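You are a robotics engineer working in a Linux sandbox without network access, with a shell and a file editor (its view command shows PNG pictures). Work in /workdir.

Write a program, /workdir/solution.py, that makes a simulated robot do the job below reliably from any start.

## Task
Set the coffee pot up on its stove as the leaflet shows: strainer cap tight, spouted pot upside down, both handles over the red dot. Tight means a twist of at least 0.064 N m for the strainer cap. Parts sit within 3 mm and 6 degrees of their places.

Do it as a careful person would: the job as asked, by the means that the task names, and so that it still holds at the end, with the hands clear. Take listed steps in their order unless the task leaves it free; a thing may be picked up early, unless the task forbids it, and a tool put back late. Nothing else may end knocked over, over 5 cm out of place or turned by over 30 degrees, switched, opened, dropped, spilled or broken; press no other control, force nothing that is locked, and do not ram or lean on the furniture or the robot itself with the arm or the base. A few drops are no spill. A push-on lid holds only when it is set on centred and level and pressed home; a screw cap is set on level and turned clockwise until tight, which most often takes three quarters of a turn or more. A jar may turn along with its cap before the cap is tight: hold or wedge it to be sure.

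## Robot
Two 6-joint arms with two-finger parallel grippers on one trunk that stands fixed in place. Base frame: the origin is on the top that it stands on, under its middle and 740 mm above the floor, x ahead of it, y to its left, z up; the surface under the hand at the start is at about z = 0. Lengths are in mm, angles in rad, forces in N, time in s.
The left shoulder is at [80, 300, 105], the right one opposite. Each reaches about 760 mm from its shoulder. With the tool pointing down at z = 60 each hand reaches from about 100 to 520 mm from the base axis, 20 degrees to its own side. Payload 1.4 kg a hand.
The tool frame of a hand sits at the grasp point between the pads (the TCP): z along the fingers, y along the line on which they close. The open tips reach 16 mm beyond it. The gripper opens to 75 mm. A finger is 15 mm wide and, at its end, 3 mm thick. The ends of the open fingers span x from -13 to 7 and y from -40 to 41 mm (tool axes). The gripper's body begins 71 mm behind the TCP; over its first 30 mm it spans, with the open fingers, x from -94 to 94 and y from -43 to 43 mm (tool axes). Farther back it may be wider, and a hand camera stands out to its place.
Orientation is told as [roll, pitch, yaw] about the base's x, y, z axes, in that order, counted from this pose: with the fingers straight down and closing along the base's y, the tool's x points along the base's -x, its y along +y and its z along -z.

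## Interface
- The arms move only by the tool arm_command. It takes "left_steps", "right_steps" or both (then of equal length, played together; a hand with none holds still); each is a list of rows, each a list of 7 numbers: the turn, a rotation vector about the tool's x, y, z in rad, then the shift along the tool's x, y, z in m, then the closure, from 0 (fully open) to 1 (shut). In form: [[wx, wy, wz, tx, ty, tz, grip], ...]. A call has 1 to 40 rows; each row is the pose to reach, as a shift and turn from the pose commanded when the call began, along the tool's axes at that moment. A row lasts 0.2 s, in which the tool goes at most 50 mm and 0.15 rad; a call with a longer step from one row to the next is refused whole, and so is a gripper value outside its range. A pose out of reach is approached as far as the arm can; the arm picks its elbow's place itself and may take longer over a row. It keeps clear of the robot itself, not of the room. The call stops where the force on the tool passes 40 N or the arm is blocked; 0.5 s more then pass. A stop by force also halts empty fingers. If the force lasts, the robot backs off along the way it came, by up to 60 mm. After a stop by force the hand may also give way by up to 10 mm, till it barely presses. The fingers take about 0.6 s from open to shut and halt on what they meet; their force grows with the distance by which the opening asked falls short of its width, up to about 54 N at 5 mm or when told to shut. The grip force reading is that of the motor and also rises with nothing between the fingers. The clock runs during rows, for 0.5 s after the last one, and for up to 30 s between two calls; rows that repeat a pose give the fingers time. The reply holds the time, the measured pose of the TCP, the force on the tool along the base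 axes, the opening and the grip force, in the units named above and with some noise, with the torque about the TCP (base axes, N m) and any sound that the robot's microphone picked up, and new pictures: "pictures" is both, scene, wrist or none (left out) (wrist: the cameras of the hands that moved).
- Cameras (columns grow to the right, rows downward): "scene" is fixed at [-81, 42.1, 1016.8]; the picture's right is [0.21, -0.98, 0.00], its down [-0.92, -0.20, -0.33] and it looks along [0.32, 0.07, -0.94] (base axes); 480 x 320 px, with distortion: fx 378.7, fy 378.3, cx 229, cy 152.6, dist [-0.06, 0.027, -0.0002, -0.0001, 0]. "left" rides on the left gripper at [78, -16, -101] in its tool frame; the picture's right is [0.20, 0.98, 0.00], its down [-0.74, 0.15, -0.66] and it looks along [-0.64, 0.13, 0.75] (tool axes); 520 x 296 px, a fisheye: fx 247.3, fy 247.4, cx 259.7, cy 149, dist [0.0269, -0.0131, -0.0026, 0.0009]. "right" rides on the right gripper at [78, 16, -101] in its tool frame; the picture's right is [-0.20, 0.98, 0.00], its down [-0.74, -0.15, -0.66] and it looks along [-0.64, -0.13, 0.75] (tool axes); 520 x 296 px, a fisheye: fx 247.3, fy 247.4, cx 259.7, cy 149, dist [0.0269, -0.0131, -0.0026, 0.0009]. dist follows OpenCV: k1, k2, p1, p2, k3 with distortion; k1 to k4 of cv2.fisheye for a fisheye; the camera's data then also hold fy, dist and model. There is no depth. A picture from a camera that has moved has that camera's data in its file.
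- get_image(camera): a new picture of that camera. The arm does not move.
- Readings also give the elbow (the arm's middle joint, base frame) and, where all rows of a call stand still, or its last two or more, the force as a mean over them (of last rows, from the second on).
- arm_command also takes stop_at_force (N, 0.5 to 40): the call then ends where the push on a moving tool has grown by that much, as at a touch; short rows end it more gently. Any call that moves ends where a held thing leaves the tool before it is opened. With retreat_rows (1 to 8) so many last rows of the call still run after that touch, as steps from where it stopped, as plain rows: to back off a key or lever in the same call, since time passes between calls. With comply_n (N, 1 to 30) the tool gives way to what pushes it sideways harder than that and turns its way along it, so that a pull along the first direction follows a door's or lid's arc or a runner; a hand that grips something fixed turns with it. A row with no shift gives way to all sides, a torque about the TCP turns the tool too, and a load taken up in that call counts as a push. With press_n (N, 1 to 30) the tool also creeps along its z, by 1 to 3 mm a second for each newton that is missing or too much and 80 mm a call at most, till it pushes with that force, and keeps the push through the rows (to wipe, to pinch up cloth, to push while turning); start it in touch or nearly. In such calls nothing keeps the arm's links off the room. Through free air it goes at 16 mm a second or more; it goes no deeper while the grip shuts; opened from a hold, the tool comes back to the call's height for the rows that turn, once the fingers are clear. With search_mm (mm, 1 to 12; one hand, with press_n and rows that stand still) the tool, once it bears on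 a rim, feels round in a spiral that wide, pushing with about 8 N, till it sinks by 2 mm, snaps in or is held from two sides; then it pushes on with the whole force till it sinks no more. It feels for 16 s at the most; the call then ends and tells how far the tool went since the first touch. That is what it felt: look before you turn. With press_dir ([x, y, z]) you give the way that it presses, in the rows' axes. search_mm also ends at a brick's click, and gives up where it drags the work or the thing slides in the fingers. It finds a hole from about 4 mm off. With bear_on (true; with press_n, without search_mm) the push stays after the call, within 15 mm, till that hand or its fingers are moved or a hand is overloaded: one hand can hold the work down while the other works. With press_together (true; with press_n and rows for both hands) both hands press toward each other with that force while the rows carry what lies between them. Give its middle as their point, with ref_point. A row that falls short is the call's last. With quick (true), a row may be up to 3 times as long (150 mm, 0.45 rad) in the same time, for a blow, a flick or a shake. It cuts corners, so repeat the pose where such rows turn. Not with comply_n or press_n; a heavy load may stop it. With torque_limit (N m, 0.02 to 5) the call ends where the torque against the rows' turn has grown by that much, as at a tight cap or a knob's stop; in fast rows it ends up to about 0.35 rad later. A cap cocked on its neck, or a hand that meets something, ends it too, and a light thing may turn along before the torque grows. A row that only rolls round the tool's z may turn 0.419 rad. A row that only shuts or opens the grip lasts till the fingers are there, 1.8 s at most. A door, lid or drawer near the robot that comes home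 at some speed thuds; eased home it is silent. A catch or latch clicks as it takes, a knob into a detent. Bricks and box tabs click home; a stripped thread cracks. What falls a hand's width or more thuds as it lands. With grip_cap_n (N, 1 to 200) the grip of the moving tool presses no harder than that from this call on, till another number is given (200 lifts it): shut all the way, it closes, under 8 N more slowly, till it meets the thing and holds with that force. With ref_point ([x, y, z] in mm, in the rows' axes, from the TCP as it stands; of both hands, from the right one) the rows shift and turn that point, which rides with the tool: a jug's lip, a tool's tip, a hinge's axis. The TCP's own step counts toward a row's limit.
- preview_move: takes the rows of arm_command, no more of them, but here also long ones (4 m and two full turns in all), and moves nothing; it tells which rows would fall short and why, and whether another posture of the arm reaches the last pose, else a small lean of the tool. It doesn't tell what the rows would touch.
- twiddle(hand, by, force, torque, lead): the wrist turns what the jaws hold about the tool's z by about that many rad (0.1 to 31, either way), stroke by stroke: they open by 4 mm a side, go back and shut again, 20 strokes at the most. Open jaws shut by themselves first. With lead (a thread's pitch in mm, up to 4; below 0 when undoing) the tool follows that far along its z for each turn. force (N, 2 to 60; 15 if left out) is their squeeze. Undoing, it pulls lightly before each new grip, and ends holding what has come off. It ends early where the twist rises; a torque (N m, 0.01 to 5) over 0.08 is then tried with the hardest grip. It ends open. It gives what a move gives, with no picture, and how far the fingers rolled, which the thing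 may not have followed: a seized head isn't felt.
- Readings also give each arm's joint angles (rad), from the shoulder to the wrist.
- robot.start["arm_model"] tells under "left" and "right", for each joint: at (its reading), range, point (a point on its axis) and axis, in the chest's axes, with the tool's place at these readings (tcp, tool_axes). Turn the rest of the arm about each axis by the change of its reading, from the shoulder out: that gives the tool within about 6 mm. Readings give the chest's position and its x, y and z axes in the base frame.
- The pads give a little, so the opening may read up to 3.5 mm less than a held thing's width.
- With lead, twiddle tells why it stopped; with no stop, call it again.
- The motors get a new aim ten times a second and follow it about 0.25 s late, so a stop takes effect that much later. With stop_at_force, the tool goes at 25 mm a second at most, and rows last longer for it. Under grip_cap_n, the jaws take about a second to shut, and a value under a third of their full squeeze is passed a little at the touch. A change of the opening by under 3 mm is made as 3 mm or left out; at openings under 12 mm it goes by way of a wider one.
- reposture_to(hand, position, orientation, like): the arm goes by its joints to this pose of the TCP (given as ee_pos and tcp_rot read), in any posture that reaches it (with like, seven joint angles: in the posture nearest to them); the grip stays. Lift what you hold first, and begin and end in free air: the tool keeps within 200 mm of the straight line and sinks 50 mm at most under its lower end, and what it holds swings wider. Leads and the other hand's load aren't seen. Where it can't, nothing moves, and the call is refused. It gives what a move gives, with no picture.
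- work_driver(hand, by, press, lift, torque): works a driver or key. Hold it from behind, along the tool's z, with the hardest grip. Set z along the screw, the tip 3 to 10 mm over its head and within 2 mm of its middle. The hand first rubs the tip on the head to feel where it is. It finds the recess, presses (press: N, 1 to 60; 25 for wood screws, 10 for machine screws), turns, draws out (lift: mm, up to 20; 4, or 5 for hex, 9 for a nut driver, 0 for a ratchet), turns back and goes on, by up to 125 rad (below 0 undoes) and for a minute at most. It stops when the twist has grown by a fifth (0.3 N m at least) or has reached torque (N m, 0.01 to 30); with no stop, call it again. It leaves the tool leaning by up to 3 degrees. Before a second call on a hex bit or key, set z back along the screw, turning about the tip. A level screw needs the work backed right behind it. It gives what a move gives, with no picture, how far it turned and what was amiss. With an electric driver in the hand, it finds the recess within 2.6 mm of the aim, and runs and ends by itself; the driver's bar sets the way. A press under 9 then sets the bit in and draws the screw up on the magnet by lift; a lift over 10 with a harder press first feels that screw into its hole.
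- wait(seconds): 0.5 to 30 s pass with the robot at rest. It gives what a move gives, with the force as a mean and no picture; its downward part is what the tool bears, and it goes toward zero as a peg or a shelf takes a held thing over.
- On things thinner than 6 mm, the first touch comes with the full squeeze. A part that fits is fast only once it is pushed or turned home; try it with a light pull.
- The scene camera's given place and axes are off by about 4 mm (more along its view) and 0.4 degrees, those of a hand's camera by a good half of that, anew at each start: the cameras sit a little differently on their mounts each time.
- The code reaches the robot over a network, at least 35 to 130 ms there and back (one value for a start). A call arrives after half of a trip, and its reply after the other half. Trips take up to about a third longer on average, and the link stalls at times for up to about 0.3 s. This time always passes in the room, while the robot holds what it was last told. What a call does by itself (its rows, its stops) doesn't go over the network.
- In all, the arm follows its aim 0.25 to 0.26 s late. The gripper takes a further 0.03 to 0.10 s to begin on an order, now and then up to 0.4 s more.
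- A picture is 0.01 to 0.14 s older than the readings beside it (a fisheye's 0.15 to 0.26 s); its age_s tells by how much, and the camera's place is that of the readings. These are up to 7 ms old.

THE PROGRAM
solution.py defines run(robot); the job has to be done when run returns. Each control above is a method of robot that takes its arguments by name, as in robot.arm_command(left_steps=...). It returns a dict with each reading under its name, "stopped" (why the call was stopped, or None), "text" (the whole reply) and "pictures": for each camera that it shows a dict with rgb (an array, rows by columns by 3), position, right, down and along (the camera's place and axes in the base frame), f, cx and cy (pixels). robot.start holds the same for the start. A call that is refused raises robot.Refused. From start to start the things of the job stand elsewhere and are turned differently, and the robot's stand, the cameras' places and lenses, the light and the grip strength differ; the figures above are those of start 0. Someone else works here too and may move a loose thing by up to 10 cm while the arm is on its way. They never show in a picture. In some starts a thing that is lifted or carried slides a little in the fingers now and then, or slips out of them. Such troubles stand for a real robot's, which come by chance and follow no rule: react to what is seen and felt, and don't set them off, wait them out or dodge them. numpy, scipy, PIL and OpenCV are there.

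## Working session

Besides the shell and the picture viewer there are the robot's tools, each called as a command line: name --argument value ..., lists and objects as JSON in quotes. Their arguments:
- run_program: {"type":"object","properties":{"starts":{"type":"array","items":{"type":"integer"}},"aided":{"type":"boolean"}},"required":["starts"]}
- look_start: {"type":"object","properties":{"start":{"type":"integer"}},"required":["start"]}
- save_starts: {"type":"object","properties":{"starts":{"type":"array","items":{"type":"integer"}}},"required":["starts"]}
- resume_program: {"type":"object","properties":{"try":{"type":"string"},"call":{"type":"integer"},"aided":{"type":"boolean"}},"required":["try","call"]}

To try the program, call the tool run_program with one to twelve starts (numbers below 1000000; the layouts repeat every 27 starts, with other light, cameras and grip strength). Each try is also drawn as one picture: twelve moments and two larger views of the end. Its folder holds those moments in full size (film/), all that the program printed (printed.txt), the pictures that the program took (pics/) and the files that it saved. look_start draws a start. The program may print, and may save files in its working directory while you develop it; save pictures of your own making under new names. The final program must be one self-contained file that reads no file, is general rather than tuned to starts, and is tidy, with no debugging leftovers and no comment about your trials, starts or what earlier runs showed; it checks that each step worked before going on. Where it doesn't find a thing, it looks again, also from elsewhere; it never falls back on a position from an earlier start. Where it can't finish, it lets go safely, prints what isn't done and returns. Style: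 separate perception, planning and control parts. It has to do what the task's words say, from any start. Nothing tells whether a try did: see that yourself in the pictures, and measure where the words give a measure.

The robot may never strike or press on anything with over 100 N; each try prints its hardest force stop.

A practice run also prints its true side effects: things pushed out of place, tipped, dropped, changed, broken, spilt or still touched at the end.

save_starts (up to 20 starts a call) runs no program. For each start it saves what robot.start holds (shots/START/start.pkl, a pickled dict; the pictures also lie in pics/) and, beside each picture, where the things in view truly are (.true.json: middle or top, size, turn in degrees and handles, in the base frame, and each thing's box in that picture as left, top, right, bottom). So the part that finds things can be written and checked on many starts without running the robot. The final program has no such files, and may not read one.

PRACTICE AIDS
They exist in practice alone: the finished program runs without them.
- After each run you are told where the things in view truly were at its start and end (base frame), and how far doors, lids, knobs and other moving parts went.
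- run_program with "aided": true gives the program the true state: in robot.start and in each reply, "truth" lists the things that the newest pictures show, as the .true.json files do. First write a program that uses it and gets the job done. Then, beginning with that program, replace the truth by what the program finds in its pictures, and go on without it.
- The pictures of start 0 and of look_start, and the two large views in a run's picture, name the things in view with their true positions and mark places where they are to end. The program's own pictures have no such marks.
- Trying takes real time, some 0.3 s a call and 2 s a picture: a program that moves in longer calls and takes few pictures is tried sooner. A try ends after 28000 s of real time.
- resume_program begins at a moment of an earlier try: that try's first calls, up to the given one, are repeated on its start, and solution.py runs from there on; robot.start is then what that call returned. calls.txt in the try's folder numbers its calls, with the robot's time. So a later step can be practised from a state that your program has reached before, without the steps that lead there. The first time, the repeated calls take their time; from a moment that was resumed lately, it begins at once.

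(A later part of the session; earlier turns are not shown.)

```bash
cd /workdir && cat src/6_planning.py
```

```text
# ======================================================================================
# Planning
# ======================================================================================

JOINT_MARGIN = 0.04
ROUTE_MARGIN = 12.0
SLIDING_ROOM = 10.0
LEANS = (-0.6, -0.45, -0.3, -0.15, 0.0, 0.12, 0.25, 0.38, 0.52, 0.68, 0.85)
MOST_LEAN = 1.1
TURNS = np.arange(36) * 2 * pi / 36

# hold: the tool's pose in the part's frame. goal: where the part goes. opening: of the fingers on the way in.
Transfer = namedtuple("Transfer", "merit hand hold goal opening")


def stance(position, yaw, lean, bank=0.0):
    """A pose of the tool. With lean, the camera's side is lower and the fingers point ahead."""
    return pose(position, rot_z(yaw) @ rot_y(-lean) @ rot_x(bank) @ DOWN)


def points_down(tool):
    return -tool[2, 2] > cos(MOST_LEAN)


def to_polar(hand, tool):
    """Swing, radius, height, yaw from the radius, lean and bank, round the arm's foot."""
    x, y, z = tool[:3, 3] - FOOT[hand]
    axes, swing = tool[:3, :3] @ DOWN, atan2(y, x)
    return np.array([swing, hypot(x, y), z, wrap(atan2(axes[1, 0], axes[0, 0]) - swing),
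                     asin(axes[2, 0]), atan2(axes[2, 1], axes[2, 2])])


def from_polar(hand, polar):
    swing, radius, z, yaw, lean, bank = polar
    return stance(FOOT[hand] + (radius * cos(swing), radius * sin(swing), z), swing + yaw, lean, bank)


def backed_off(tool, distance):
    return tool @ pose((0, 0, -distance))


def straight_line(start, end, step=6.0):
    """Poses from one to another, without the first."""
    twist = to_twist(inverse(start) @ end)
    count = int(max(norm(twist[:3]), 150 * norm(twist[3:])) / step) + 1
    return [start @ from_twist(twist * k / count) for k in range(1, count + 1)]


def hold_on(name, turn, lean):
    """The tool's pose in the frame of a part that it holds."""
    part = PARTS[name]
    height = part.tip_height + part.depth * cos(lean) + 5.5 * abs(sin(lean))
    return stance((0, 0, height), turn, lean) @ pose((-1, 0, part.depth - 15.5))


class Space:
    """What one arm, with what it holds, has to keep clear of."""

    def __init__(self, eyes, hand, opening=None, without=()):
        world = self.world = eyes.world
        self.hand, self.barred = hand, eyes.barred[hand]
        self.fingers = finger_balls(eyes.opening[hand] if opening is None else opening)
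        held = [name for name in world.with_riders(hand)[1:] if name not in without]
        self.load = np.vstack([np.zeros((0, 3))] + [solid.placed(world.relative(name, hand)[0]).outline()
                                                    for name in held for solid in THINGS[name].solids])
        self.load = np.vstack([self.load, self.load - SLIDING_ROOM * world.pose_of(hand)[2, :3]])
        things = eyes.obstacles((*held, *without))
        self.solids = SolidSet(things + eyes.fixtures)
        self.berths = np.array([0] * len(things) + [5 if solid in ARM_STANDS else 12 for solid in eyes.fixtures])[:, None]
        self.other_arm = None

    def mind_other_arm(self, eyes):
        self.other_arm = eyes.balls_of(other_hand(self.hand))
        return self

    def joints(self, tool, margin=JOINT_MARGIN):
        q = self.world.joints_at(self.hand, tool)
        return q if is_in_range(q, margin) else None

    def clearance(self, tool, over_table=True):
        """The least gap at a pose of the tool, in mm; far below zero if the arm cannot get there."""
        q = self.joints(tool)
        if q is None:
            return -1000.0
        balls = arm_balls(self.hand, q, self.fingers, tool)
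        balls = np.vstack([balls, np.column_stack([carry(tool, self.load), np.zeros(len(self.load))])])
        moving, hand = balls[2:], balls[13:]
        gaps = [(self.solids.distances(moving[:, :3]) - self.berths - moving[:, 3]).min(), body_gap(self.hand, q),
                *(100 * norm(q - barred) - 25 for barred in self.barred)]
        if len(self.load):
            gaps.append(ball_gap(balls[:7], balls[-len(self.load):]) - 10)
        if over_table:
            gaps.append((hand[:, 2] - hand[:, 3]).min())
        if self.other_arm is not None:
            gaps.append(ball_gap(moving, self.other_arm) - 20)
        return min(gaps)

    def lowest_point(self, tool):
        return carry(tool, np.vstack([self.load, self.fingers[:, :3]]))[:, 2].min()

    def route(self, start, end, margin=ROUTE_MARGIN):
        """Poses of the tool that lead from one pose to another, keeping a held part about level."""
        if self.joints(end, 0.01) is None:
            raise Trouble(f"a pose is out of the {self.hand} arm's reach")
        return Router(self, start, end, margin).route()

    def has_route(self, start, end):
        try:
            return bool(self.route(start, end, ROUTE_MARGIN / 2))
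        except Trouble:
            return False


class Router:
    """Finds a way between two poses of the tool, in polar terms round the arm's foot."""

    SCALE = np.array([300, 1, 1, 110, 150, 150])

    def __init__(self, space, start, end, margin):
        self.space, self.margin = space, margin
        self.tool_at = partial(from_polar, space.hand)
        self.ends = np.array([to_polar(space.hand, start), to_polar(space.hand, end)])
        self.end_gaps = np.array([max(space.clearance(start), -25), max(space.clearance(end), 0)]) - 1
        self.hang = max(tool[2, 3] - space.lowest_point(tool) for tool in (start, end))

    def is_clear(self, polar):
        """Near the ends it may be as tight as it is there."""
        allowed = (self.end_gaps + norm((self.ends - polar) * self.SCALE) / 8).min()
        return self.space.clearance(self.tool_at(polar)) >= min(allowed, self.margin)

    def between(self, start, end):
        return np.linspace(start, end, int(norm((end - start) * self.SCALE) / 12) + 2)[1:]

    def is_open(self, start, end):
        polars = self.between(start, end)[:-1]
        return all(self.is_clear(polars[k]) for k in sorted(range(len(polars)), key=lambda k: (k + 2) % 4))

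    def above(self, polar, floor, tilt):
        """The pose raised until all that hangs from the hand is over a height, tilted, and drawn into reach."""
        candidates = [polar + (0, shift, max(floor + self.hang - polar[2], 30 * tilt), 0, tilt, 0)
                      for shift in (0, -15, 15, -30, 30, -45, 50, -60, -80, -100, -130)]
        return next(filter(self.is_clear, candidates), None)

    def plain_ways(self):
        """Straight where it is near or high; else over the loose things. Tilted a little, the hand gets higher."""
        start, end = self.ends
        if norm(self.tool_at(start)[:3, 3] - self.tool_at(end)[:3, 3]) < 70 or self.ends[:, 2].min() - self.hang > 80:
            yield [start, end]
        for tilt, floor in itertools.product((0, 0.15, 0.3, 0.45), (82, 110, 150, 60, 200)):
            first, last = self.above(start, floor, tilt), self.above(end, floor, tilt)
            if first is not None and last is not None:
                yield [start, first, last, end]
                for share in (0.3, 0.7):
                    middle = self.above(first + share * (last - first) + (0, 30, 0, 0, 0, 0), floor, 0.15)
                    if middle is not None:
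                        yield [start, first, middle, last, end]

    def random_way(self):
        """Grows a tree from each end toward random poses until the two meet."""
        random = np.random.default_rng(0)
        spread = np.array([0.3, 0, 0, 0.6, 0 if len(self.space.load) else 0.4, 0])
        trees = [[[end]] for end in self.ends]
        for count in range(900):
            goal = self.ends[0] + (self.ends[1] - self.ends[0]) * random.uniform(size=6) + random.normal(size=6) * spread
            goal[1:3] = random.uniform(110, 560), random.uniform(15, 200) + self.hang
            goal[4] += random.uniform(-0.05, 0.45)
            first = self.grow(trees[count % 2], goal, 8)
            second = self.grow(trees[1 - count % 2], first[-1], 100)
            if np.allclose(first[-1], second[-1]):
                return self.shortened((first + second[-2::-1])[::-1 if count % 2 else 1])
        raise Trouble(f"the {self.space.hand} arm finds no clear way")

    def grow(self, tree, goal, steps):
        """Lengthens the branch that ends nearest to a pose toward it, and returns that branch."""
        branch = tree[norm((np.array([branch[-1] for branch in tree]) - goal) * self.SCALE).argmin()]
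        for polar in itertools.takewhile(self.is_clear, self.between(branch[-1], goal)[:steps]):
            branch = branch + [polar]
            tree.append(branch)
        return branch

    def shortened(self, stops):
        kept, k = [stops[0]], 0
        while k < len(stops) - 1:
            k = next(j for j in range(len(stops) - 1, k, -1) if j == k + 1 or self.is_open(stops[k], stops[j]))
            kept.append(stops[k])
        return kept

    def route(self):
        stops = next((way for way in self.plain_ways() if all(map(self.is_open, way, way[1:]))), None)
        stops = stops or self.random_way()
        return [self.tool_at(polar) for start, end in zip(stops, stops[1:]) for polar in self.between(start, end)]


def other_hand(hand):
    return HANDS[hand == HANDS[0]]


def hands_near(point):
    return sorted(HANDS, key=lambda hand: norm(point - FOOT[hand]))


def parking_place(space, swing):
    """A high pose, swung outward by about an angle."""
    poses = [from_polar(space.hand, (-MIRROR[space.hand] * turn, radius, 235, 0, 0.5, 0))
             for turn in swing + np.array([0, 0.4, -0.4, 0.8, -0.8, -1.2]) for radius in (235, 205)]
    return max(poses, key=lambda tool: min(space.clearance(tool), 26))


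def best_view(space, point, margin, turn=0.0, distances=(105, 140, 190, 250)):
    """A pose from which the hand's camera sees a point from above, yawed by about an angle from the radius."""
    swing = to_polar(space.hand, pose(point))[0]
    choices = itertools.product(np.arange(-4, 5) * 0.4, (-0.25, 0.0, 0.2, 0.4, 0.6, 0.75), distances, (0.3, 0))

    def cost(choice):
        yaw, lean, distance, offset = choice
        return abs(yaw - turn) + 2 * abs(lean) + distance / 100 + 2 * (0.3 - offset)

    for yaw, lean, distance, offset in sorted(choices, key=cost):
        tool = stance(point, swing + yaw, lean) @ pose((offset * distance, 0, -distance))
        if tool[2, 3] > 100 and space.joints(tool, 0.1) is not None and space.clearance(tool) > margin:
            return tool
    return None


class Search:
    """Keeps track of where on the table a missing thing may still be."""

    def __init__(self, eyes):
        self.eyes = eyes
        self.is_table = np.zeros(len(TABLE_SPOTS), bool)
        self.chances, self.signs = np.ones(len(TABLE_SPOTS)), np.zeros(len(TABLE_SPOTS))

    def note(self, picture, signs):
        """Takes in where a picture shows bare table, and where it shows faint signs of a missing thing."""
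        is_bare = self.eyes.map_table(picture)
        self.is_table |= is_bare
        self.chances[is_bare] *= 0.1
        for score, spot in signs:
            self.signs = np.maximum(self.signs, score * (norm(TABLE_SPOTS - spot) < 35))

    @staticmethod
    def blurred(values):
        grid = values.reshape(len(set(TABLE_SPOTS[:, 0])), -1).astype(float)
        return cv2.GaussianBlur(grid, (0, 0), 2.5).ravel()

    def next_spot(self):
        """The likeliest spot, which from then on counts as searched."""
        is_free = SolidSet(self.eyes.obstacles(()) + self.eyes.fixtures).distances(TABLE_SPOTS).min(0) > 20
        is_near_table = np.minimum(self.blurred(self.is_table) / 0.1 + 1e-4, 1)
        liking = np.exp(12 * self.signs - norm(TABLE_SPOTS - self.eyes.lost_at) / 250)
        chances = self.chances * is_free * is_near_table * liking
        spot = TABLE_SPOTS[np.argmax(chances * self.blurred(chances))]
        is_searched = norm(TABLE_SPOTS - spot) < 75
        self.chances[is_searched] *= 0.1
        self.signs[is_searched] = 0
        return spot


def free_spots(eyes, name):
    """Places on the table with room for a part, those between the arms first."""
    solids = SolidSet(eyes.obstacles(eyes.world.with_riders(name)) + eyes.fixtures)
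    spots = lattice(range(140, 361, 20), range(-380, 381, 20), [10])
    room = solids.distances(spots).min(0)
    chosen = []
    for k in np.argsort(norm(spots - (240, 0, 10)) - 3 * np.minimum(room, 110)):
        if room[k] > 55 and all(norm(spots[k] - spot) > 70 for spot in chosen) and eyes.is_on_table(spots[k], 25):
            chosen.append(spots[k])
    return [upright(x, y) for x, y, _ in chosen]


def spots_near(eyes, name):
    here = eyes.world.pose_of(name)[:3, 3]
    return sorted(free_spots(eyes, name), key=lambda spot: norm(spot[:3, 3] - here))[:12]


def spot_for_held(eyes, hand):
    """A roomy place near by to which a hand can take what it holds or, failing that, the one under it."""
    world, space = eyes.world, Space(eyes, hand).mind_other_arm(eyes)
    name = world.held_by(hand)
    here, hanging = world.pose_of(name), DOWN @ world.value[name][:3, :3]
    rest = resting(name, np.eye(3) if points_down(world.value[name]) else hanging)
    yaw = yaw_of(here @ inverse(rest))

    def tools(place):
        return [raised(place, height) @ inverse(world.value[name]) for height in (TransferPlanner.LIFT, 0, 60)]

    def room(place):
        return min(space.clearance(tool, over_table=False) for tool in tools(place))

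    for spot in spots_near(eyes, name):
        places = (spot @ upright(yaw=yaw + turn) @ rest for turn in sorted(wrap(TURNS), key=abs))
        place = next((place for place in places if room(place) > 18), None)
        if place is not None and space.has_route(world.pose_of(hand), tools(place)[0]):
            return place
    below = upright(*here[:2, 3], 0, yaw) @ rest
    if room(below) < -2 or not eyes.is_on_table(below[:3, 3], -30):
        raise Trouble(f"there is no room to put the {name} down")
    return below


def level(place):
    """The pose without its tilt, where that is slight."""
    return upright(*place[:3, 3], yaw_of(place)) if is_upright(place) else place


class Stack:
    """Where the parts belong, and whether they are there."""

    # Screwing the cap takes the boiler along a little, so it is set on that much the other way.
    HEAD_START = radians(3.5)
    COVERS = {"burner": "boiler", "boiler": "pot", "basket": "cap", "cap": "pot"}

    def __init__(self, world):
        self.world = world
        self.cap_sunk = 0.0
        self.is_cap_tight = False

    def height_of(self, name):
        return PARTS[name].seat - self.cap_sunk * (name == "cap")

    def height_over_table(self, name):
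        return self.height_of(name) + self.height_over_table(PARTS[name].base) if name in PARTS else 0.0

    def seat_of(self, name):
        """Where a part belongs: on the axis of what carries it, turned as the stove is."""
        yaw = yaw_of(self.world.pose_of("stove")) + self.HEAD_START * (name == "boiler" and not self.cap_sunk)
        x, y, _ = carry(self.world.pose_of(PARTS[name].base), (0, 0, self.height_of(name)))
        return upright(x, y, self.height_over_table(name), yaw)

    def miss_of(self, name):
        """The pose of a part's foot, seen from its seat."""
        return inverse(self.seat_of(name)) @ self.world.pose_of(name)

    def is_on(self, name):
        return name in PARTS and self.world.parent.get(name) == PARTS[name].base

    def is_seated(self, name):
        """Whether a part rests on its seat. One that is covered was seen to do so before."""
        if not self.is_on(name) or self.is_on(self.COVERS.get(name)):
            return self.is_on(name)
        miss = self.miss_of(name)
        return norm(miss[:2, 3]) < 2.8 and miss[2, 3] < 2.0 and tilt_of(miss) < radians(3.5)

    def off_axis(self):
        """How far the boiler, or a part on it, is from the stove's axis."""
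        return max(norm(self.world.relative(name, "stove")[0][:2, 3]) for name in self.world.with_riders("boiler"))

    def off_dot(self, name):
        return abs(yaw_of(self.world.relative(name, "stove")[0]))

    def is_in_place(self, name, degrees):
        """Whether a part is seated, with its handle so near to its aim and the boiler's load near the stove's axis."""
        if not self.is_seated(name) or not THINGS[name].has_yaw:
            return self.is_seated(name)
        return (abs(yaw_of(self.miss_of(name))) < radians(degrees) and self.off_dot(name) < radians(5)
                and (name == "pot" or self.off_axis() < 0.7 * degrees))

    def settle(self, released=None):
        """Takes in that the seated parts, and those that were just let go, rest on their seats."""
        for name in PARTS:
            if name == released or (name, released) == ("basket", "cap"):
                self.world.rest(name, self.height_of(name), PARTS[name].play)
            elif self.is_seated(name):
                self.world.rest(name, self.height_of(name), 3 * PARTS[name].play)

    def nudge(self, strength=1.0):
        """Takes in that the boiler may have been touched."""
        if self.is_on("boiler"):
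            self.world.loosen("boiler", strength * spread_of(0.5, 0.1, 0.008, 0.015))

    def is_boiler_upset(self):
        return self.is_on("boiler") and not self.is_seated("boiler")


class TransferPlanner:
    """Chooses the hand and the hold with which a part goes from its place to another.

    After setbacks it varies its choice, the more so the more there were.
    """

    HOVER, LIFT = 75.0, 25.0

    def __init__(self, eyes, name, setbacks, opening):
        self.random, self.setbacks = np.random.default_rng(setbacks), setbacks
        self.whims = {key: self.random.uniform(0, 1.5 * setbacks) for key in (*HANDS, *LEANS, *range(1, 13))}
        self.world, self.name, self.part = eyes.world, name, PARTS[name]
        self.eyes, self.moving, self.opening = eyes, eyes.world.with_riders(name), opening
        self.wide = {hand: Space(eyes, hand, opening, self.moving) for hand in HANDS}
        self.narrow = {hand: Space(eyes, hand, self.part.width + 4, self.moving) for hand in HANDS}
        self.holds = self.own_holds()

    def own_holds(self):
        """The holds that leave the part's handle and spout free, with a merit each."""
        solids = THINGS[self.name].solids
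        holds = {}
        for k, lean in itertools.product(range(len(TURNS)), LEANS):
            hold = hold_on(self.name, TURNS[k], lean)
            gap = 20.0
            if THINGS[self.name].has_yaw:
                balls = np.vstack([finger_balls(self.part.width), palm_balls("left"), palm_balls("right")])
                gap = (SolidSet(solids[1:]).distances(carry(hold, balls[:, :3])) - balls[:, 3]).min()
            if gap > 7:
                off = abs(lean - self.part.lean)
                holds[k, lean] = min(gap, 16) / 2 - 10 * off - 12 * off ** 2
        return holds

    def merit_of(self, space, tools, least, enough):
        """Grows with the room round the hand and to the joints' ends; None if there is too little."""
        joints = [space.joints(tool, 2 * JOINT_MARGIN) for tool in tools]
        if any(q is None for q in joints):
            return None
        gap = min(space.clearance(tool, over_table=False) for tool in tools)
        palm = carry(tools[0], palm_balls(space.hand)[:, :3])[:, 2] - palm_balls(space.hand)[:, 3]
        slack = min(min((q - JOINT_LOW).min(), (JOINT_HIGH - q).min()) for q in joints)
        if gap < least or palm.min() < 8:
            return None
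        return 8 * (min(gap, enough) - least) / (enough - least) + 20 * min(slack, 0.25)

    def in_the_open(self, hand, tool):
        return self.merit_of(self.wide[hand], [tool, backed_off(tool, self.HOVER), raised(tool, self.LIFT)], 4, 20)

    def on_stove(self, hand, tool):
        least, enough = (-6, 3) if self.name == "burner" else (-3, 1)
        return self.merit_of(self.narrow[hand], [raised(tool, 2), raised(tool, self.part.entry + 14)], least, enough)

    def liking(self, hand, k, lean):
        return self.holds.get((k, lean), -50) / 2 + self.whims[hand] + self.whims[lean] + self.whims[1 + k // 3]

    def options(self, place, judge):
        """The merit of each hand and hold with the part at a place."""
        merits = {(hand, k, lean): judge(hand, place @ hold_on(self.name, TURNS[k], lean))
                  for hand in HANDS if norm(place[:2, 3] - FOOT[hand][:2]) < 680 for k, lean in self.holds}
        return {key: merit + self.liking(*key) for key, merit in merits.items() if merit is not None}

    def best(self, picks, drops, goal):
        """The best transfer that both ends allow. A round part may arrive turned."""
        best = None
        for (hand, k, lean), merit in picks.items():
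            for j in [k] if THINGS[self.name].has_yaw else range(len(TURNS)):
                if (hand, j, lean) in drops and (best is None or merit + drops[hand, j, lean] > best.merit):
                    best = Transfer(merit + drops[hand, j, lean], hand, hold_on(self.name, TURNS[k], lean),
                                    goal @ upright(yaw=TURNS[j] - TURNS[k]), self.opening)
        return best

    def has_room(self, place):
        points = np.vstack([solid.placed(place).outline() for solid in THINGS[self.name].solids])
        return self.wide[HANDS[0]].solids.distances(points).min() > 18

    def plan(self, goal):
        """A transfer to the goal or, if no hand can do that in one go, to a spot on the way.

        On the way there a poor hold matters less. Returns the transfer, or None, and whether it leads to the goal.
        """
        picks = self.options(level(self.world.pose_of(self.name)), self.in_the_open)
        drops = self.options(goal, self.on_stove)
        direct = self.best(picks, drops, goal)
        if not picks or (direct is not None and direct.merit > 23):
            return direct, True
        best = (direct.merit + 4, direct, True) if direct else (-np.inf, None, False)
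        for spot in free_spots(self.eyes, self.name)[:14]:
            at_spot = {(hand, k, lean): self.in_the_open(hand, spot @ hold_on(self.name, TURNS[k], lean))
                       for hand, lean in {key[::2] for key in (*picks, *drops)} for k in range(len(TURNS))}
            for turn in range(0, len(TURNS), 2 if THINGS[self.name].has_yaw else len(TURNS)):
                if not self.has_room(spot @ upright(yaw=TURNS[turn])):
                    continue
                there = {(hand, (k - turn) % len(TURNS), lean): merit + self.liking(hand, (k - turn) % len(TURNS), lean)
                         for (hand, k, lean), merit in at_spot.items() if merit is not None}
                first, second = self.best(picks, there, spot @ upright(yaw=TURNS[turn])), self.best(there, drops, goal)
                merit = min(first.merit + 8, second.merit) if first and second else -np.inf
                if merit > best[0]:
                    best = (merit, first, False)
            if best[0] > 27:
                break
        return best[1:]


class AsidePlanner(TransferPlanner):
    """Plans a move that stands a part on a free spot, however it rests now.

    Where the hand cannot turn it that far, the part is laid where it can be stood up next time.
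    """

    # Tilts about the fingers' closing line with which a part is let go: it stands, rocks upright, or lies.
    TILTS = ((0,), (0.25, -0.25), (pi / 2, -pi / 2), (1.9, -1.9, 1.25, -1.25))

    def own_holds(self):
        """Holds from all sides in which the fingers touch only the part's round wall, with a merit each."""
        thing, holds = THINGS[self.name], []
        whole, closed = SolidSet(thing.solids), finger_balls(self.part.width)
        juts_out = [norm(solid.outline()[:, :2]).max() > self.part.width / 2 + 3 for solid in thing.solids]
        on_the_way = np.vstack([finger_balls(self.opening) - (0, 0, back, 0) for back in (0, 10, 22)]
                               + [palm_balls(hand) for hand in HANDS])
        for turn, lean, lower in itertools.product(TURNS, np.arange(-15, 16) * 0.2, (0, 11, 22, 33)):
            hold = raised(hold_on(self.name, turn, lean), -lower) @ pose((0, 0, (11 - self.part.depth) * (lower > 0)))
            if 8 < carry(hold, (0, 0, 5))[2] < thing.height + 4:
                extras = whole.distances(carry(hold, closed[:, :3]))[juts_out] - closed[:, 3]
                gap = min(extras.min(initial=8), (whole.distances(carry(hold, on_the_way[:, :3])) - on_the_way[:, 3]).min())
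                if gap > 2.5:
                    holds.append((hold, gap - lower / 8 + self.random.uniform(0, 2 * self.setbacks)))
        return holds

    def merit_at(self, hand, tool):
        """The merit of a pose of the open hand over the table; 0 if it cannot be taken."""
        if not points_down(tool) or abs(tool[2, 1]) > 0.6 or self.wide[hand].lowest_point(tool) < 4:
            return 0.0
        return max((self.in_the_open(hand, tool) or -9) + 9 - 12 * abs(tool[2, 1]) - 4 * tool[2, 0] ** 2, 0.0)

    def picks(self, place, holds):
        for (hold, liking), hand in itertools.product(holds, HANDS):
            merit = self.merit_at(hand, place @ hold)
            if merit:
                yield Transfer(merit + liking + self.whims[hand], hand, hold, None, self.opening)

    def can_be_stood_up(self, place):
        """Whether a part there can be taken in a hold that leans forward once the part stands."""
        holds = [(hold, 0) for hold, _ in self.holds if points_down(hold) and hold[2, 0] < 0]
        return any(pick.merit > 15 for pick in self.picks(place, holds))

    def tilted(self, hold, tilt):
        return resting(self.name, cv2.Rodrigues(tilt * hold[:3, 1])[0])

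    def goals(self, pick, tilt, spots):
        """Places at which a hand can let the part go with a tilt."""
        rest, lying = self.tilted(pick.hold, tilt), self.tilted(pick.hold, np.sign(tilt) * pi / 2)
        for spot, yaw in itertools.product(spots, (0, 0.5, -0.5, 1, -1, 1.5, -1.5, 1.9, -1.9)):
            turned = spot @ upright(yaw=yaw - to_polar(pick.hand, spot @ rest @ pick.hold)[3])
            if (self.merit_at(pick.hand, turned @ rest @ pick.hold) > 12 and self.has_room(turned @ rest)
                    and (abs(tilt) < 1 or self.can_be_stood_up(turned @ lying))):
                yield turned @ rest

    def plan(self, _=None):
        picks = sorted(self.picks(level(self.world.pose_of(self.name)), self.holds), key=lambda pick: -pick.merit)
        spots = spots_near(self.eyes, self.name)
        for tilts in self.TILTS:
            moves = ((pick, tilt) for pick in picks for tilt in tilts if points_down(self.tilted(pick.hold, tilt) @ pick.hold))
            for pick, tilt in itertools.islice(moves, 16):
                for goal in self.goals(pick, tilt, spots):
                    return pick._replace(goal=goal), False
        return None, False


def plan_transfer(planner, eyes, name, setbacks, goal=None):
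    """Plans with the fingers wide open or, where there is no room for that, just wide enough."""
    for opening in (FULL_OPENING, PARTS[name].width + 10):
        transfer, is_direct = planner(eyes, name, setbacks, opening).plan(goal)
        if transfer is not None:
            return transfer, is_direct
    raise Trouble(f"no hand can move the {name} to where it has to go")


# A clockwise stroke round the cap: the hand, its lean, the hold's first yaw, and how far it turns.
Stroke = namedtuple("Stroke", "merit hand lean start span")
SHORTEST_STROKE = 0.62


def can_press(space, tool):
    """Whether the open hand has room at a pose and over it, and the arm can be told to press there."""
    q = space.joints(tool, 0.12)
    if q is None or min(space.clearance(tool), space.clearance(raised(tool, 25))) < 7:
        return False
    command = q + press_offset(space.hand, q, FULL_PRESS)
    return is_in_range(command, 0.06) and body_gap(space.hand, command) > 12


def plan_stroke(eyes, preferred, setbacks):
    """The longest stroke that a hand can make, with a liking for one hand and for a slight lean."""
    place, random = pose(eyes.world.pose_of("cap")[:3, 3]), np.random.default_rng(setbacks)
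    strokes = []
    for hand, lean in itertools.product(HANDS, [lean for lean in LEANS if lean > 0]):
        space = Space(eyes, hand, FULL_OPENING, ["cap"])
        is_free = [can_press(space, place @ hold_on("cap", yaw, lean)) for yaw in TURNS]
        liking = 4 * (hand == preferred) - 15 * abs(lean - 0.25) + random.uniform(0, 3 * setbacks)
        for first in range(len(TURNS)):
            longest = max(17 - 2 * setbacks, 6)
            count = next((n for n in range(longest) if not is_free[first - n]), longest)
            span = (count - 1) * TURNS[1]
            if span > SHORTEST_STROKE:
                off_middle = abs(space.joints(place @ hold_on("cap", TURNS[first - count // 2], lean))[5])
                strokes.append(Stroke(count - off_middle + liking, hand, lean, TURNS[first], span))
    if not strokes:
        raise Trouble("no hand can turn the cap")
    return max(strokes, key=lambda stroke: stroke.merit)
```

```bash
cd /workdir && cat dev_tail.py e11.py dry.sh ed.py pl.sh sm.py
```

```text
# ---------------------------------------------------------------- development harness
import pickle as _pk, traceback as _tb, copy as _cp, sys as _sys
np.set_printoptions(precision=2, suppress=True, linewidth=200)
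import io as _io
_OUT = _io.StringIO(); _print = print
def print(*a, **k): _print(*a, **k, file=_OUT)
_LOG = []; _S = {'n': 0, 'truth': {}}
def _truth(t):
    n = t['name'].split()[-1]; a = np.radians(t['yaw']); o = {'boiler': -30, 'pot': -14.5, 'stove': -21.5}.get(n, 0)
    return n, np.array([t['centre'][0] + o * cos(a), t['centre'][1] + o * sin(a), t['foot_top_z'][0], t['yaw'], t['tilt']])
def _where():
    f = _sys._getframe(2); out = []
    while f:
        if isinstance(f.f_locals.get('self'), (Job, Survey, Handling, Screwing)) and f.f_code.co_name[0] != '_': out.append(f.f_code.co_name)
        f = f.f_back
    return '<'.join(out[:3])
class _Robot:
    def __init__(s, r): s.r = r; s.start = r.start; s.Refused = r.Refused
    def __getattr__(s, name):
        def call(**k):
            try: o = getattr(s.r, name)(**k)
            except s.Refused as x: print('#%d REFUSED' % _S['n'], name, x); raise
            _S['n'] += 1
            e = {'n': _S['n'], 'call': name, 'args': k, 'where': _where(), 'reply': {a: b for a, b in o.items() if a not in ('pictures', 'arm_model')}}
            if o.get('pictures'):
                e['pics'] = {c: {**p, 'rgb': cv2.imencode('.png', np.asarray(p['rgb']))[1].tobytes()} for c, p in o['pictures'].items()}
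            if 'job' in _S: e['cmd'] = {h: a.commanded for h, a in _S['job'].crew.arms.items()}
            _LOG.append(e)
            if o.get('truth'): _S['truth'] = dict(_truth(t) for t in o['truth'] if 'foot_top_z' in t)
            txt = o.get('text', '')
            snd = [l for l in txt.splitlines() if 'sound' in l.lower() or 'heard' in l.lower()]
            if o.get('stopped') or snd: print('#%d' % _S['n'], 'STOP/SOUND', o.get('stopped'), snd, e['where'])
            return o
        return call
_SKIP = ('robot', 'eyes', 'world', 'lag', 'reply', 'crew', 'arms', 'survey', 'handling', 'screwing', 'last_picture', 'stack', 'search')
def _objects(job):
    o = {'job': job, 'world': job.world, 'eyes': job.eyes, 'survey': job.survey, 'handling': job.handling, 'screwing': job.screwing, 'crew': job.crew, 'stack': job.stack}
    for h, a in job.crew.arms.items(): o[h] = a; o[h + ' lag'] = a.lag
    return o
def checkpoint(_, label, **more):
    more = {k: (tuple(v) if isinstance(v, tuple) else v) for k, v in more.items()}
    print('#%d checkpoint' % _S['n'], label, *(['%s lean %.2f merit %.0f' % (more['transfer'][1], to_polar('left', more['transfer'][2])[4], more['transfer'][0])] if 'transfer' in more else []))
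    _LOG.append({'n': _S['n'], 'call': 'checkpoint', 'label': label, 'more': more, 'fixtures': [(f.frame, f.half, f.is_round) for f in _S['job'].eyes.fixtures],
                 'state': _cp.deepcopy({n: {k: v for k, v in o.__dict__.items() if k not in _SKIP and k != 'fixtures'} for n, o in _objects(_S['job']).items()})})
def restore(job, path, n):
    e = [e for e in _pk.load(open(path, 'rb')) if e['call'] == 'checkpoint' and e['n'] == n][-1]; _S['n'] = n
    for name, o in _objects(job).items(): o.__dict__.update(e['state'].get(name, {}))
    for a in job.crew.arms.values(): a.reply = {}
    job.eyes.fixtures = [Solid(*f) for f in e['fixtures']]
    return e
_fit0, _look0, _init0, _follow0, _press0 = Eyes.fit, Crew.look, Job.__init__, Arm.follow, Arm.press_along
def _fit(s, name, *a, **k):
    f = _fit0(s, name, *a, **k)
    if f: _S.setdefault('fits', []).append('%s %.2f/%d/%.0f' % (name[:3], f.support, len(f.slopes), f.surprise))
    return f
def _look(s, hand, *first):
    _S['fits'] = []; w = s.world
    before = _cp.deepcopy(w.__dict__)
    r = _look0(s, hand, *first)
    _LOG.append({'n': _S['n'], 'call': 'look', 'hand': hand, 'first': first, 'before': before, 'after': _cp.deepcopy({k_: v for k_, v in w.__dict__.items() if k_ != 'covariance'}), 'opening': dict(s.eyes.opening), 'leaflet': s.eyes.leaflet, 'seen': r, 'confirmed': set(s.eyes.confirmed)})
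    extra = ''; T = _S['truth']
    for name in first[:1]:
        if name in PARTS and PARTS[name].base in w.things() and w.parent[name] is not None:
            m = _S['job'].stack.miss_of(name)
            if norm(m[:2, 3]) < 25:
                extra = ' MISS %s y%.1f t%.1f' % (m[:3, 3].round(1), np.degrees(yaw_of(m)) * THINGS[name].has_yaw, np.degrees(-m[2, 0] if name == 'boiler' else tilt_of(m))); b = PARTS[name].base
                if name in T and b in T and 'stove' in T:
                    extra += ' true %s y%.0f t%.0f' % ((rot_z(-radians(T['stove'][3])) @ (T[name][:3] - T[b][:3]) - (0, 0, PARTS[name].seat)).round(1), wrap(radians(T[name][3] - T['stove'][3])) * 57.3 * THINGS[name].has_yaw, T[name][4])
    print('#%d %s %s %s |' % (_S['n'], _where().replace('expect<', '').split('<')[0], hand[0], ','.join(first)), ' '.join(_S['fits']), ('NOT SEEN %s' % (set(first) - r)) if set(first) - r else '', extra)
    return r
def _init(s, robot): _init0(s, robot); _S['job'] = s
def _follow(s, tools, *a, **k):
    q = s.world.joints_at(s.hand, tools[-1]); r = _follow0(s, tools, *a, **k)
    if _VERBOSE: print('#%d   move %s' % (_S['n'], s.hand[0]), 'to', tools[-1][:3, 3].round(0), 'err', (s.tool[:3, 3] - tools[-1][:3, 3]).round(1), 'dq', ((s.joints - q) * 1000).round(0), 'w%.1f' % s.opening)
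    return r
def _press(s, tools, push):
    r = _press0(s, tools, push); J = jacobian(s.hand, s.joints); J[:3] /= 1000
    W = np.linalg.solve(J.T, JOINT_STIFFNESS * (s.joints - joints_for(s.hand, s.commanded) - s.lag.expected(0)))
    print('#%d   press twist %.2f lag-twist %.2f F' % (_S['n'], r, W[5]), s.reply[s.hand + '_wrist_force'], 'err', (s.tool[:3, 3] - tools[-1][:3, 3]).round(1))
    return r
Eyes.fit, Crew.look, Job.__init__, Arm.follow, Arm.press_along = _fit, _look, _init, _follow, _press
_tinit = Trouble.__init__
def _trouble(s, *a):
    Exception.__init__(s, *a); print('#%d TROUBLE' % _S['n'], a, '<'.join(f.name for f in _tb.extract_stack()[::-1][1:7]))
Trouble.__init__ = _trouble
_VERBOSE = False
_run0 = run
def run(robot):
    try: (globals().get('experiment') or _run0)(_Robot(robot))
    except Exception: print(_tb.format_exc())
    finally:
        try:
            T = _S['truth']; T.update(_truth(t) for t in robot.get_image(camera='scene').get('truth') or [] if 'foot_top_z' in t)
            if 'stove' in T: print('FINAL', ' '.join('%s %.1f/%.0f/y%.0f/t%.0f' % (n[:3], norm(T[n][:2] - T['stove'][:2]), T[n][2], wrap(radians(T[n][3] - T['stove'][3])) * 57.3 * THINGS[n].has_yaw, T[n][4]) for n in PARTS if n in T), 'calls', _S['n'])
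        except Exception as x: print('nofinal', x)
        print('END', [s.words for s in _S['job'].open_steps()][:1] if 'job' in _S else ''); open('log.txt', 'w').write(_OUT.getvalue())
        _pk.dump(_LOG, open('log.pkl', 'wb'))
        _print('END', [s.words for s in _S['job'].open_steps()][:1] if 'job' in _S else '', _OUT.getvalue().count('TROUBLE'), 'troubles', 'CRASH' * ('Traceback' in _OUT.getvalue()))
def _check(job,label):
    r=job.crew.robot.get_image(camera='scene'); T=dict(_truth(t) for t in r['truth'] if 'foot_top_z' in t)
    bad=[n for n in T if n in job.world.things() and T[n][4]<10 and norm(job.world.pose_of(n)[:2,3]-T[n][:2])>25]
    _print(label,'#%d'%_S['n'],'WRONG %s'%bad if bad else 'ok',end='; ')
def experiment(robot):
    job=Job(robot); crew,world,eyes=job.crew,job.world,job.eyes
    rnd=np.random.default_rng(int(abs(robot.start['left_ee_pos'][0])*10))
    job.survey.scan_scene(robot.start['pictures'])
    for k in range(3):
        try: job.survey.complete(); break
        except Trouble as x: _print('survey:',x,end='; ')
    _check(job,'survey')
    for name in ('basket','boiler'):
      try:
        p=TransferPlanner(eyes,name,0,FULL_OPENING); picks=p.options(level(world.pose_of(name)),p.in_the_open)
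        if not picks: continue
        hand,k,lean=max(picks,key=picks.get); arm=crew.arms[hand]
        job.handling.take(name,Transfer(0,hand,hold_on(name,TURNS[k],lean),None,75))
        pol=to_polar(hand,arm.tool)
        for h in np.arange(rnd.uniform(70,130),20,-10):
            t=from_polar(hand,pol+(0,0,h,0,rnd.uniform(0.3,0.6),0))
            if crew.space(hand).clearance(t)>5: break
        arm.go(raised(arm.tool,25)); arm.go(t,CARRYING); arm.set_opening(75,2); eyes.opening[hand]=0
        _print(name,'dropped #%d'%_S['n'],end=' ')
      except Trouble as x:
        _print(name,'setup trouble',x,end='; '); continue
      for k in range(7):
        try:
            job.free_hands(); job.survey.complete()
            _print('[%.0f/%s]'%(np.degrees(tilt_of(world.pose_of(name))),'%.0f'%_S['truth'][name][4] if name in _S['truth'] else '?'),end='')
            if not job.toppled(): _print(' UP #%d'%_S['n'],end='; '); break
            checkpoint(job,'right'); job.setbacks=k; job.right_toppled()
        except Trouble as x:
            _print('(%s)'%str(x)[:32],end='')
            if isinstance(x,Missing) and world.parent.get(x.name) not in HANDS: eyes.lose(x.name)
      else: _print(' FAILED',end='; '); break
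export OMP_NUM_THREADS=1; a=("$@"); n=$(( (${#a[@]}+1)/2 ))
(python3 t_dry.py ${a[@]:0:$n} > v/d1.txt 2>&1 &  python3 t_dry.py ${a[@]:$n} > v/d2.txt 2>&1; wait); cat v/d1.txt v/d2.txt | grep -v '^ *$' | cut -c1-230
def sub(p,a,b,n=1):
    s=open(p).read(); assert s.count(a)>=1,(p,a); open(p,'w').write(s.replace(a,b) if n==0 else s.replace(a,b,n))
def between(p,a,b,new):
    s=open(p).read(); i=s.index(a); j=s.index(b,i) if b else len(s); open(p,'w').write(s[:i]+new+s[j:])
G,M,P,T,EY,PL,C,J=['/workdir/src/'+n+'.py' for n in '1_geometry 2_models 3_perception 4_tracking 5_eyes 6_planning 7_control 8_job'.split()]
#!/bin/bash
# pl.sh RUN_START from to : print log lines
r=${1%%_*}; s=${1##*_}; d=$(printf "/workdir/runs/%03d_start%s" $r $s); f=$d/log.txt; [ -f $f ] || f=$d/printed.txt
awk -v a=$2 -v b=$3 '{ if ($1 ~ /^#/) n=substr($1,2)+0; if (n>=a && n<=b && NF) print }' $f | sed 's/look_at_work/law/; s/  */ /g' | cut -c1-${4:-170}
# summary of runs: python3 sm.py first [last]
import sys,glob,re,os
a=int(sys.argv[1]); b=int(sys.argv[2]) if len(sys.argv)>2 else 9999
for d in sorted(glob.glob('/workdir/runs/*_start*'),key=lambda d:int(d.split('/')[-1].split('_')[0])):
    n=int(d.split('/')[-1].split('_')[0])
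    if not a<=n<=b: continue
    t=open(d+('/log.txt' if os.path.exists(d+'/log.txt') else '/printed.txt')).read().splitlines()
    print('==',d.split('/')[-1],'layout',int(d.split('start')[-1])%27,t[-1] if t else '')
    last=None;k=0
    for l in t:
        if re.search('TROUBLE|STOP/SOUND|REFUSED|Traceback|Error|Not done|may not|FINAL',l):
            key=re.sub(r'#\d+','',l)
            if key!=last and (k<10 or 'FINAL' in l): print('   ',l[:190]); k+=1
            last=key
    print('    ',' '.join(l.replace('checkpoint ','').replace(' held','').replace(' lean ',':').replace(' merit ','/') for l in t if ' held ' in l and 'checkpoint' in l))
```

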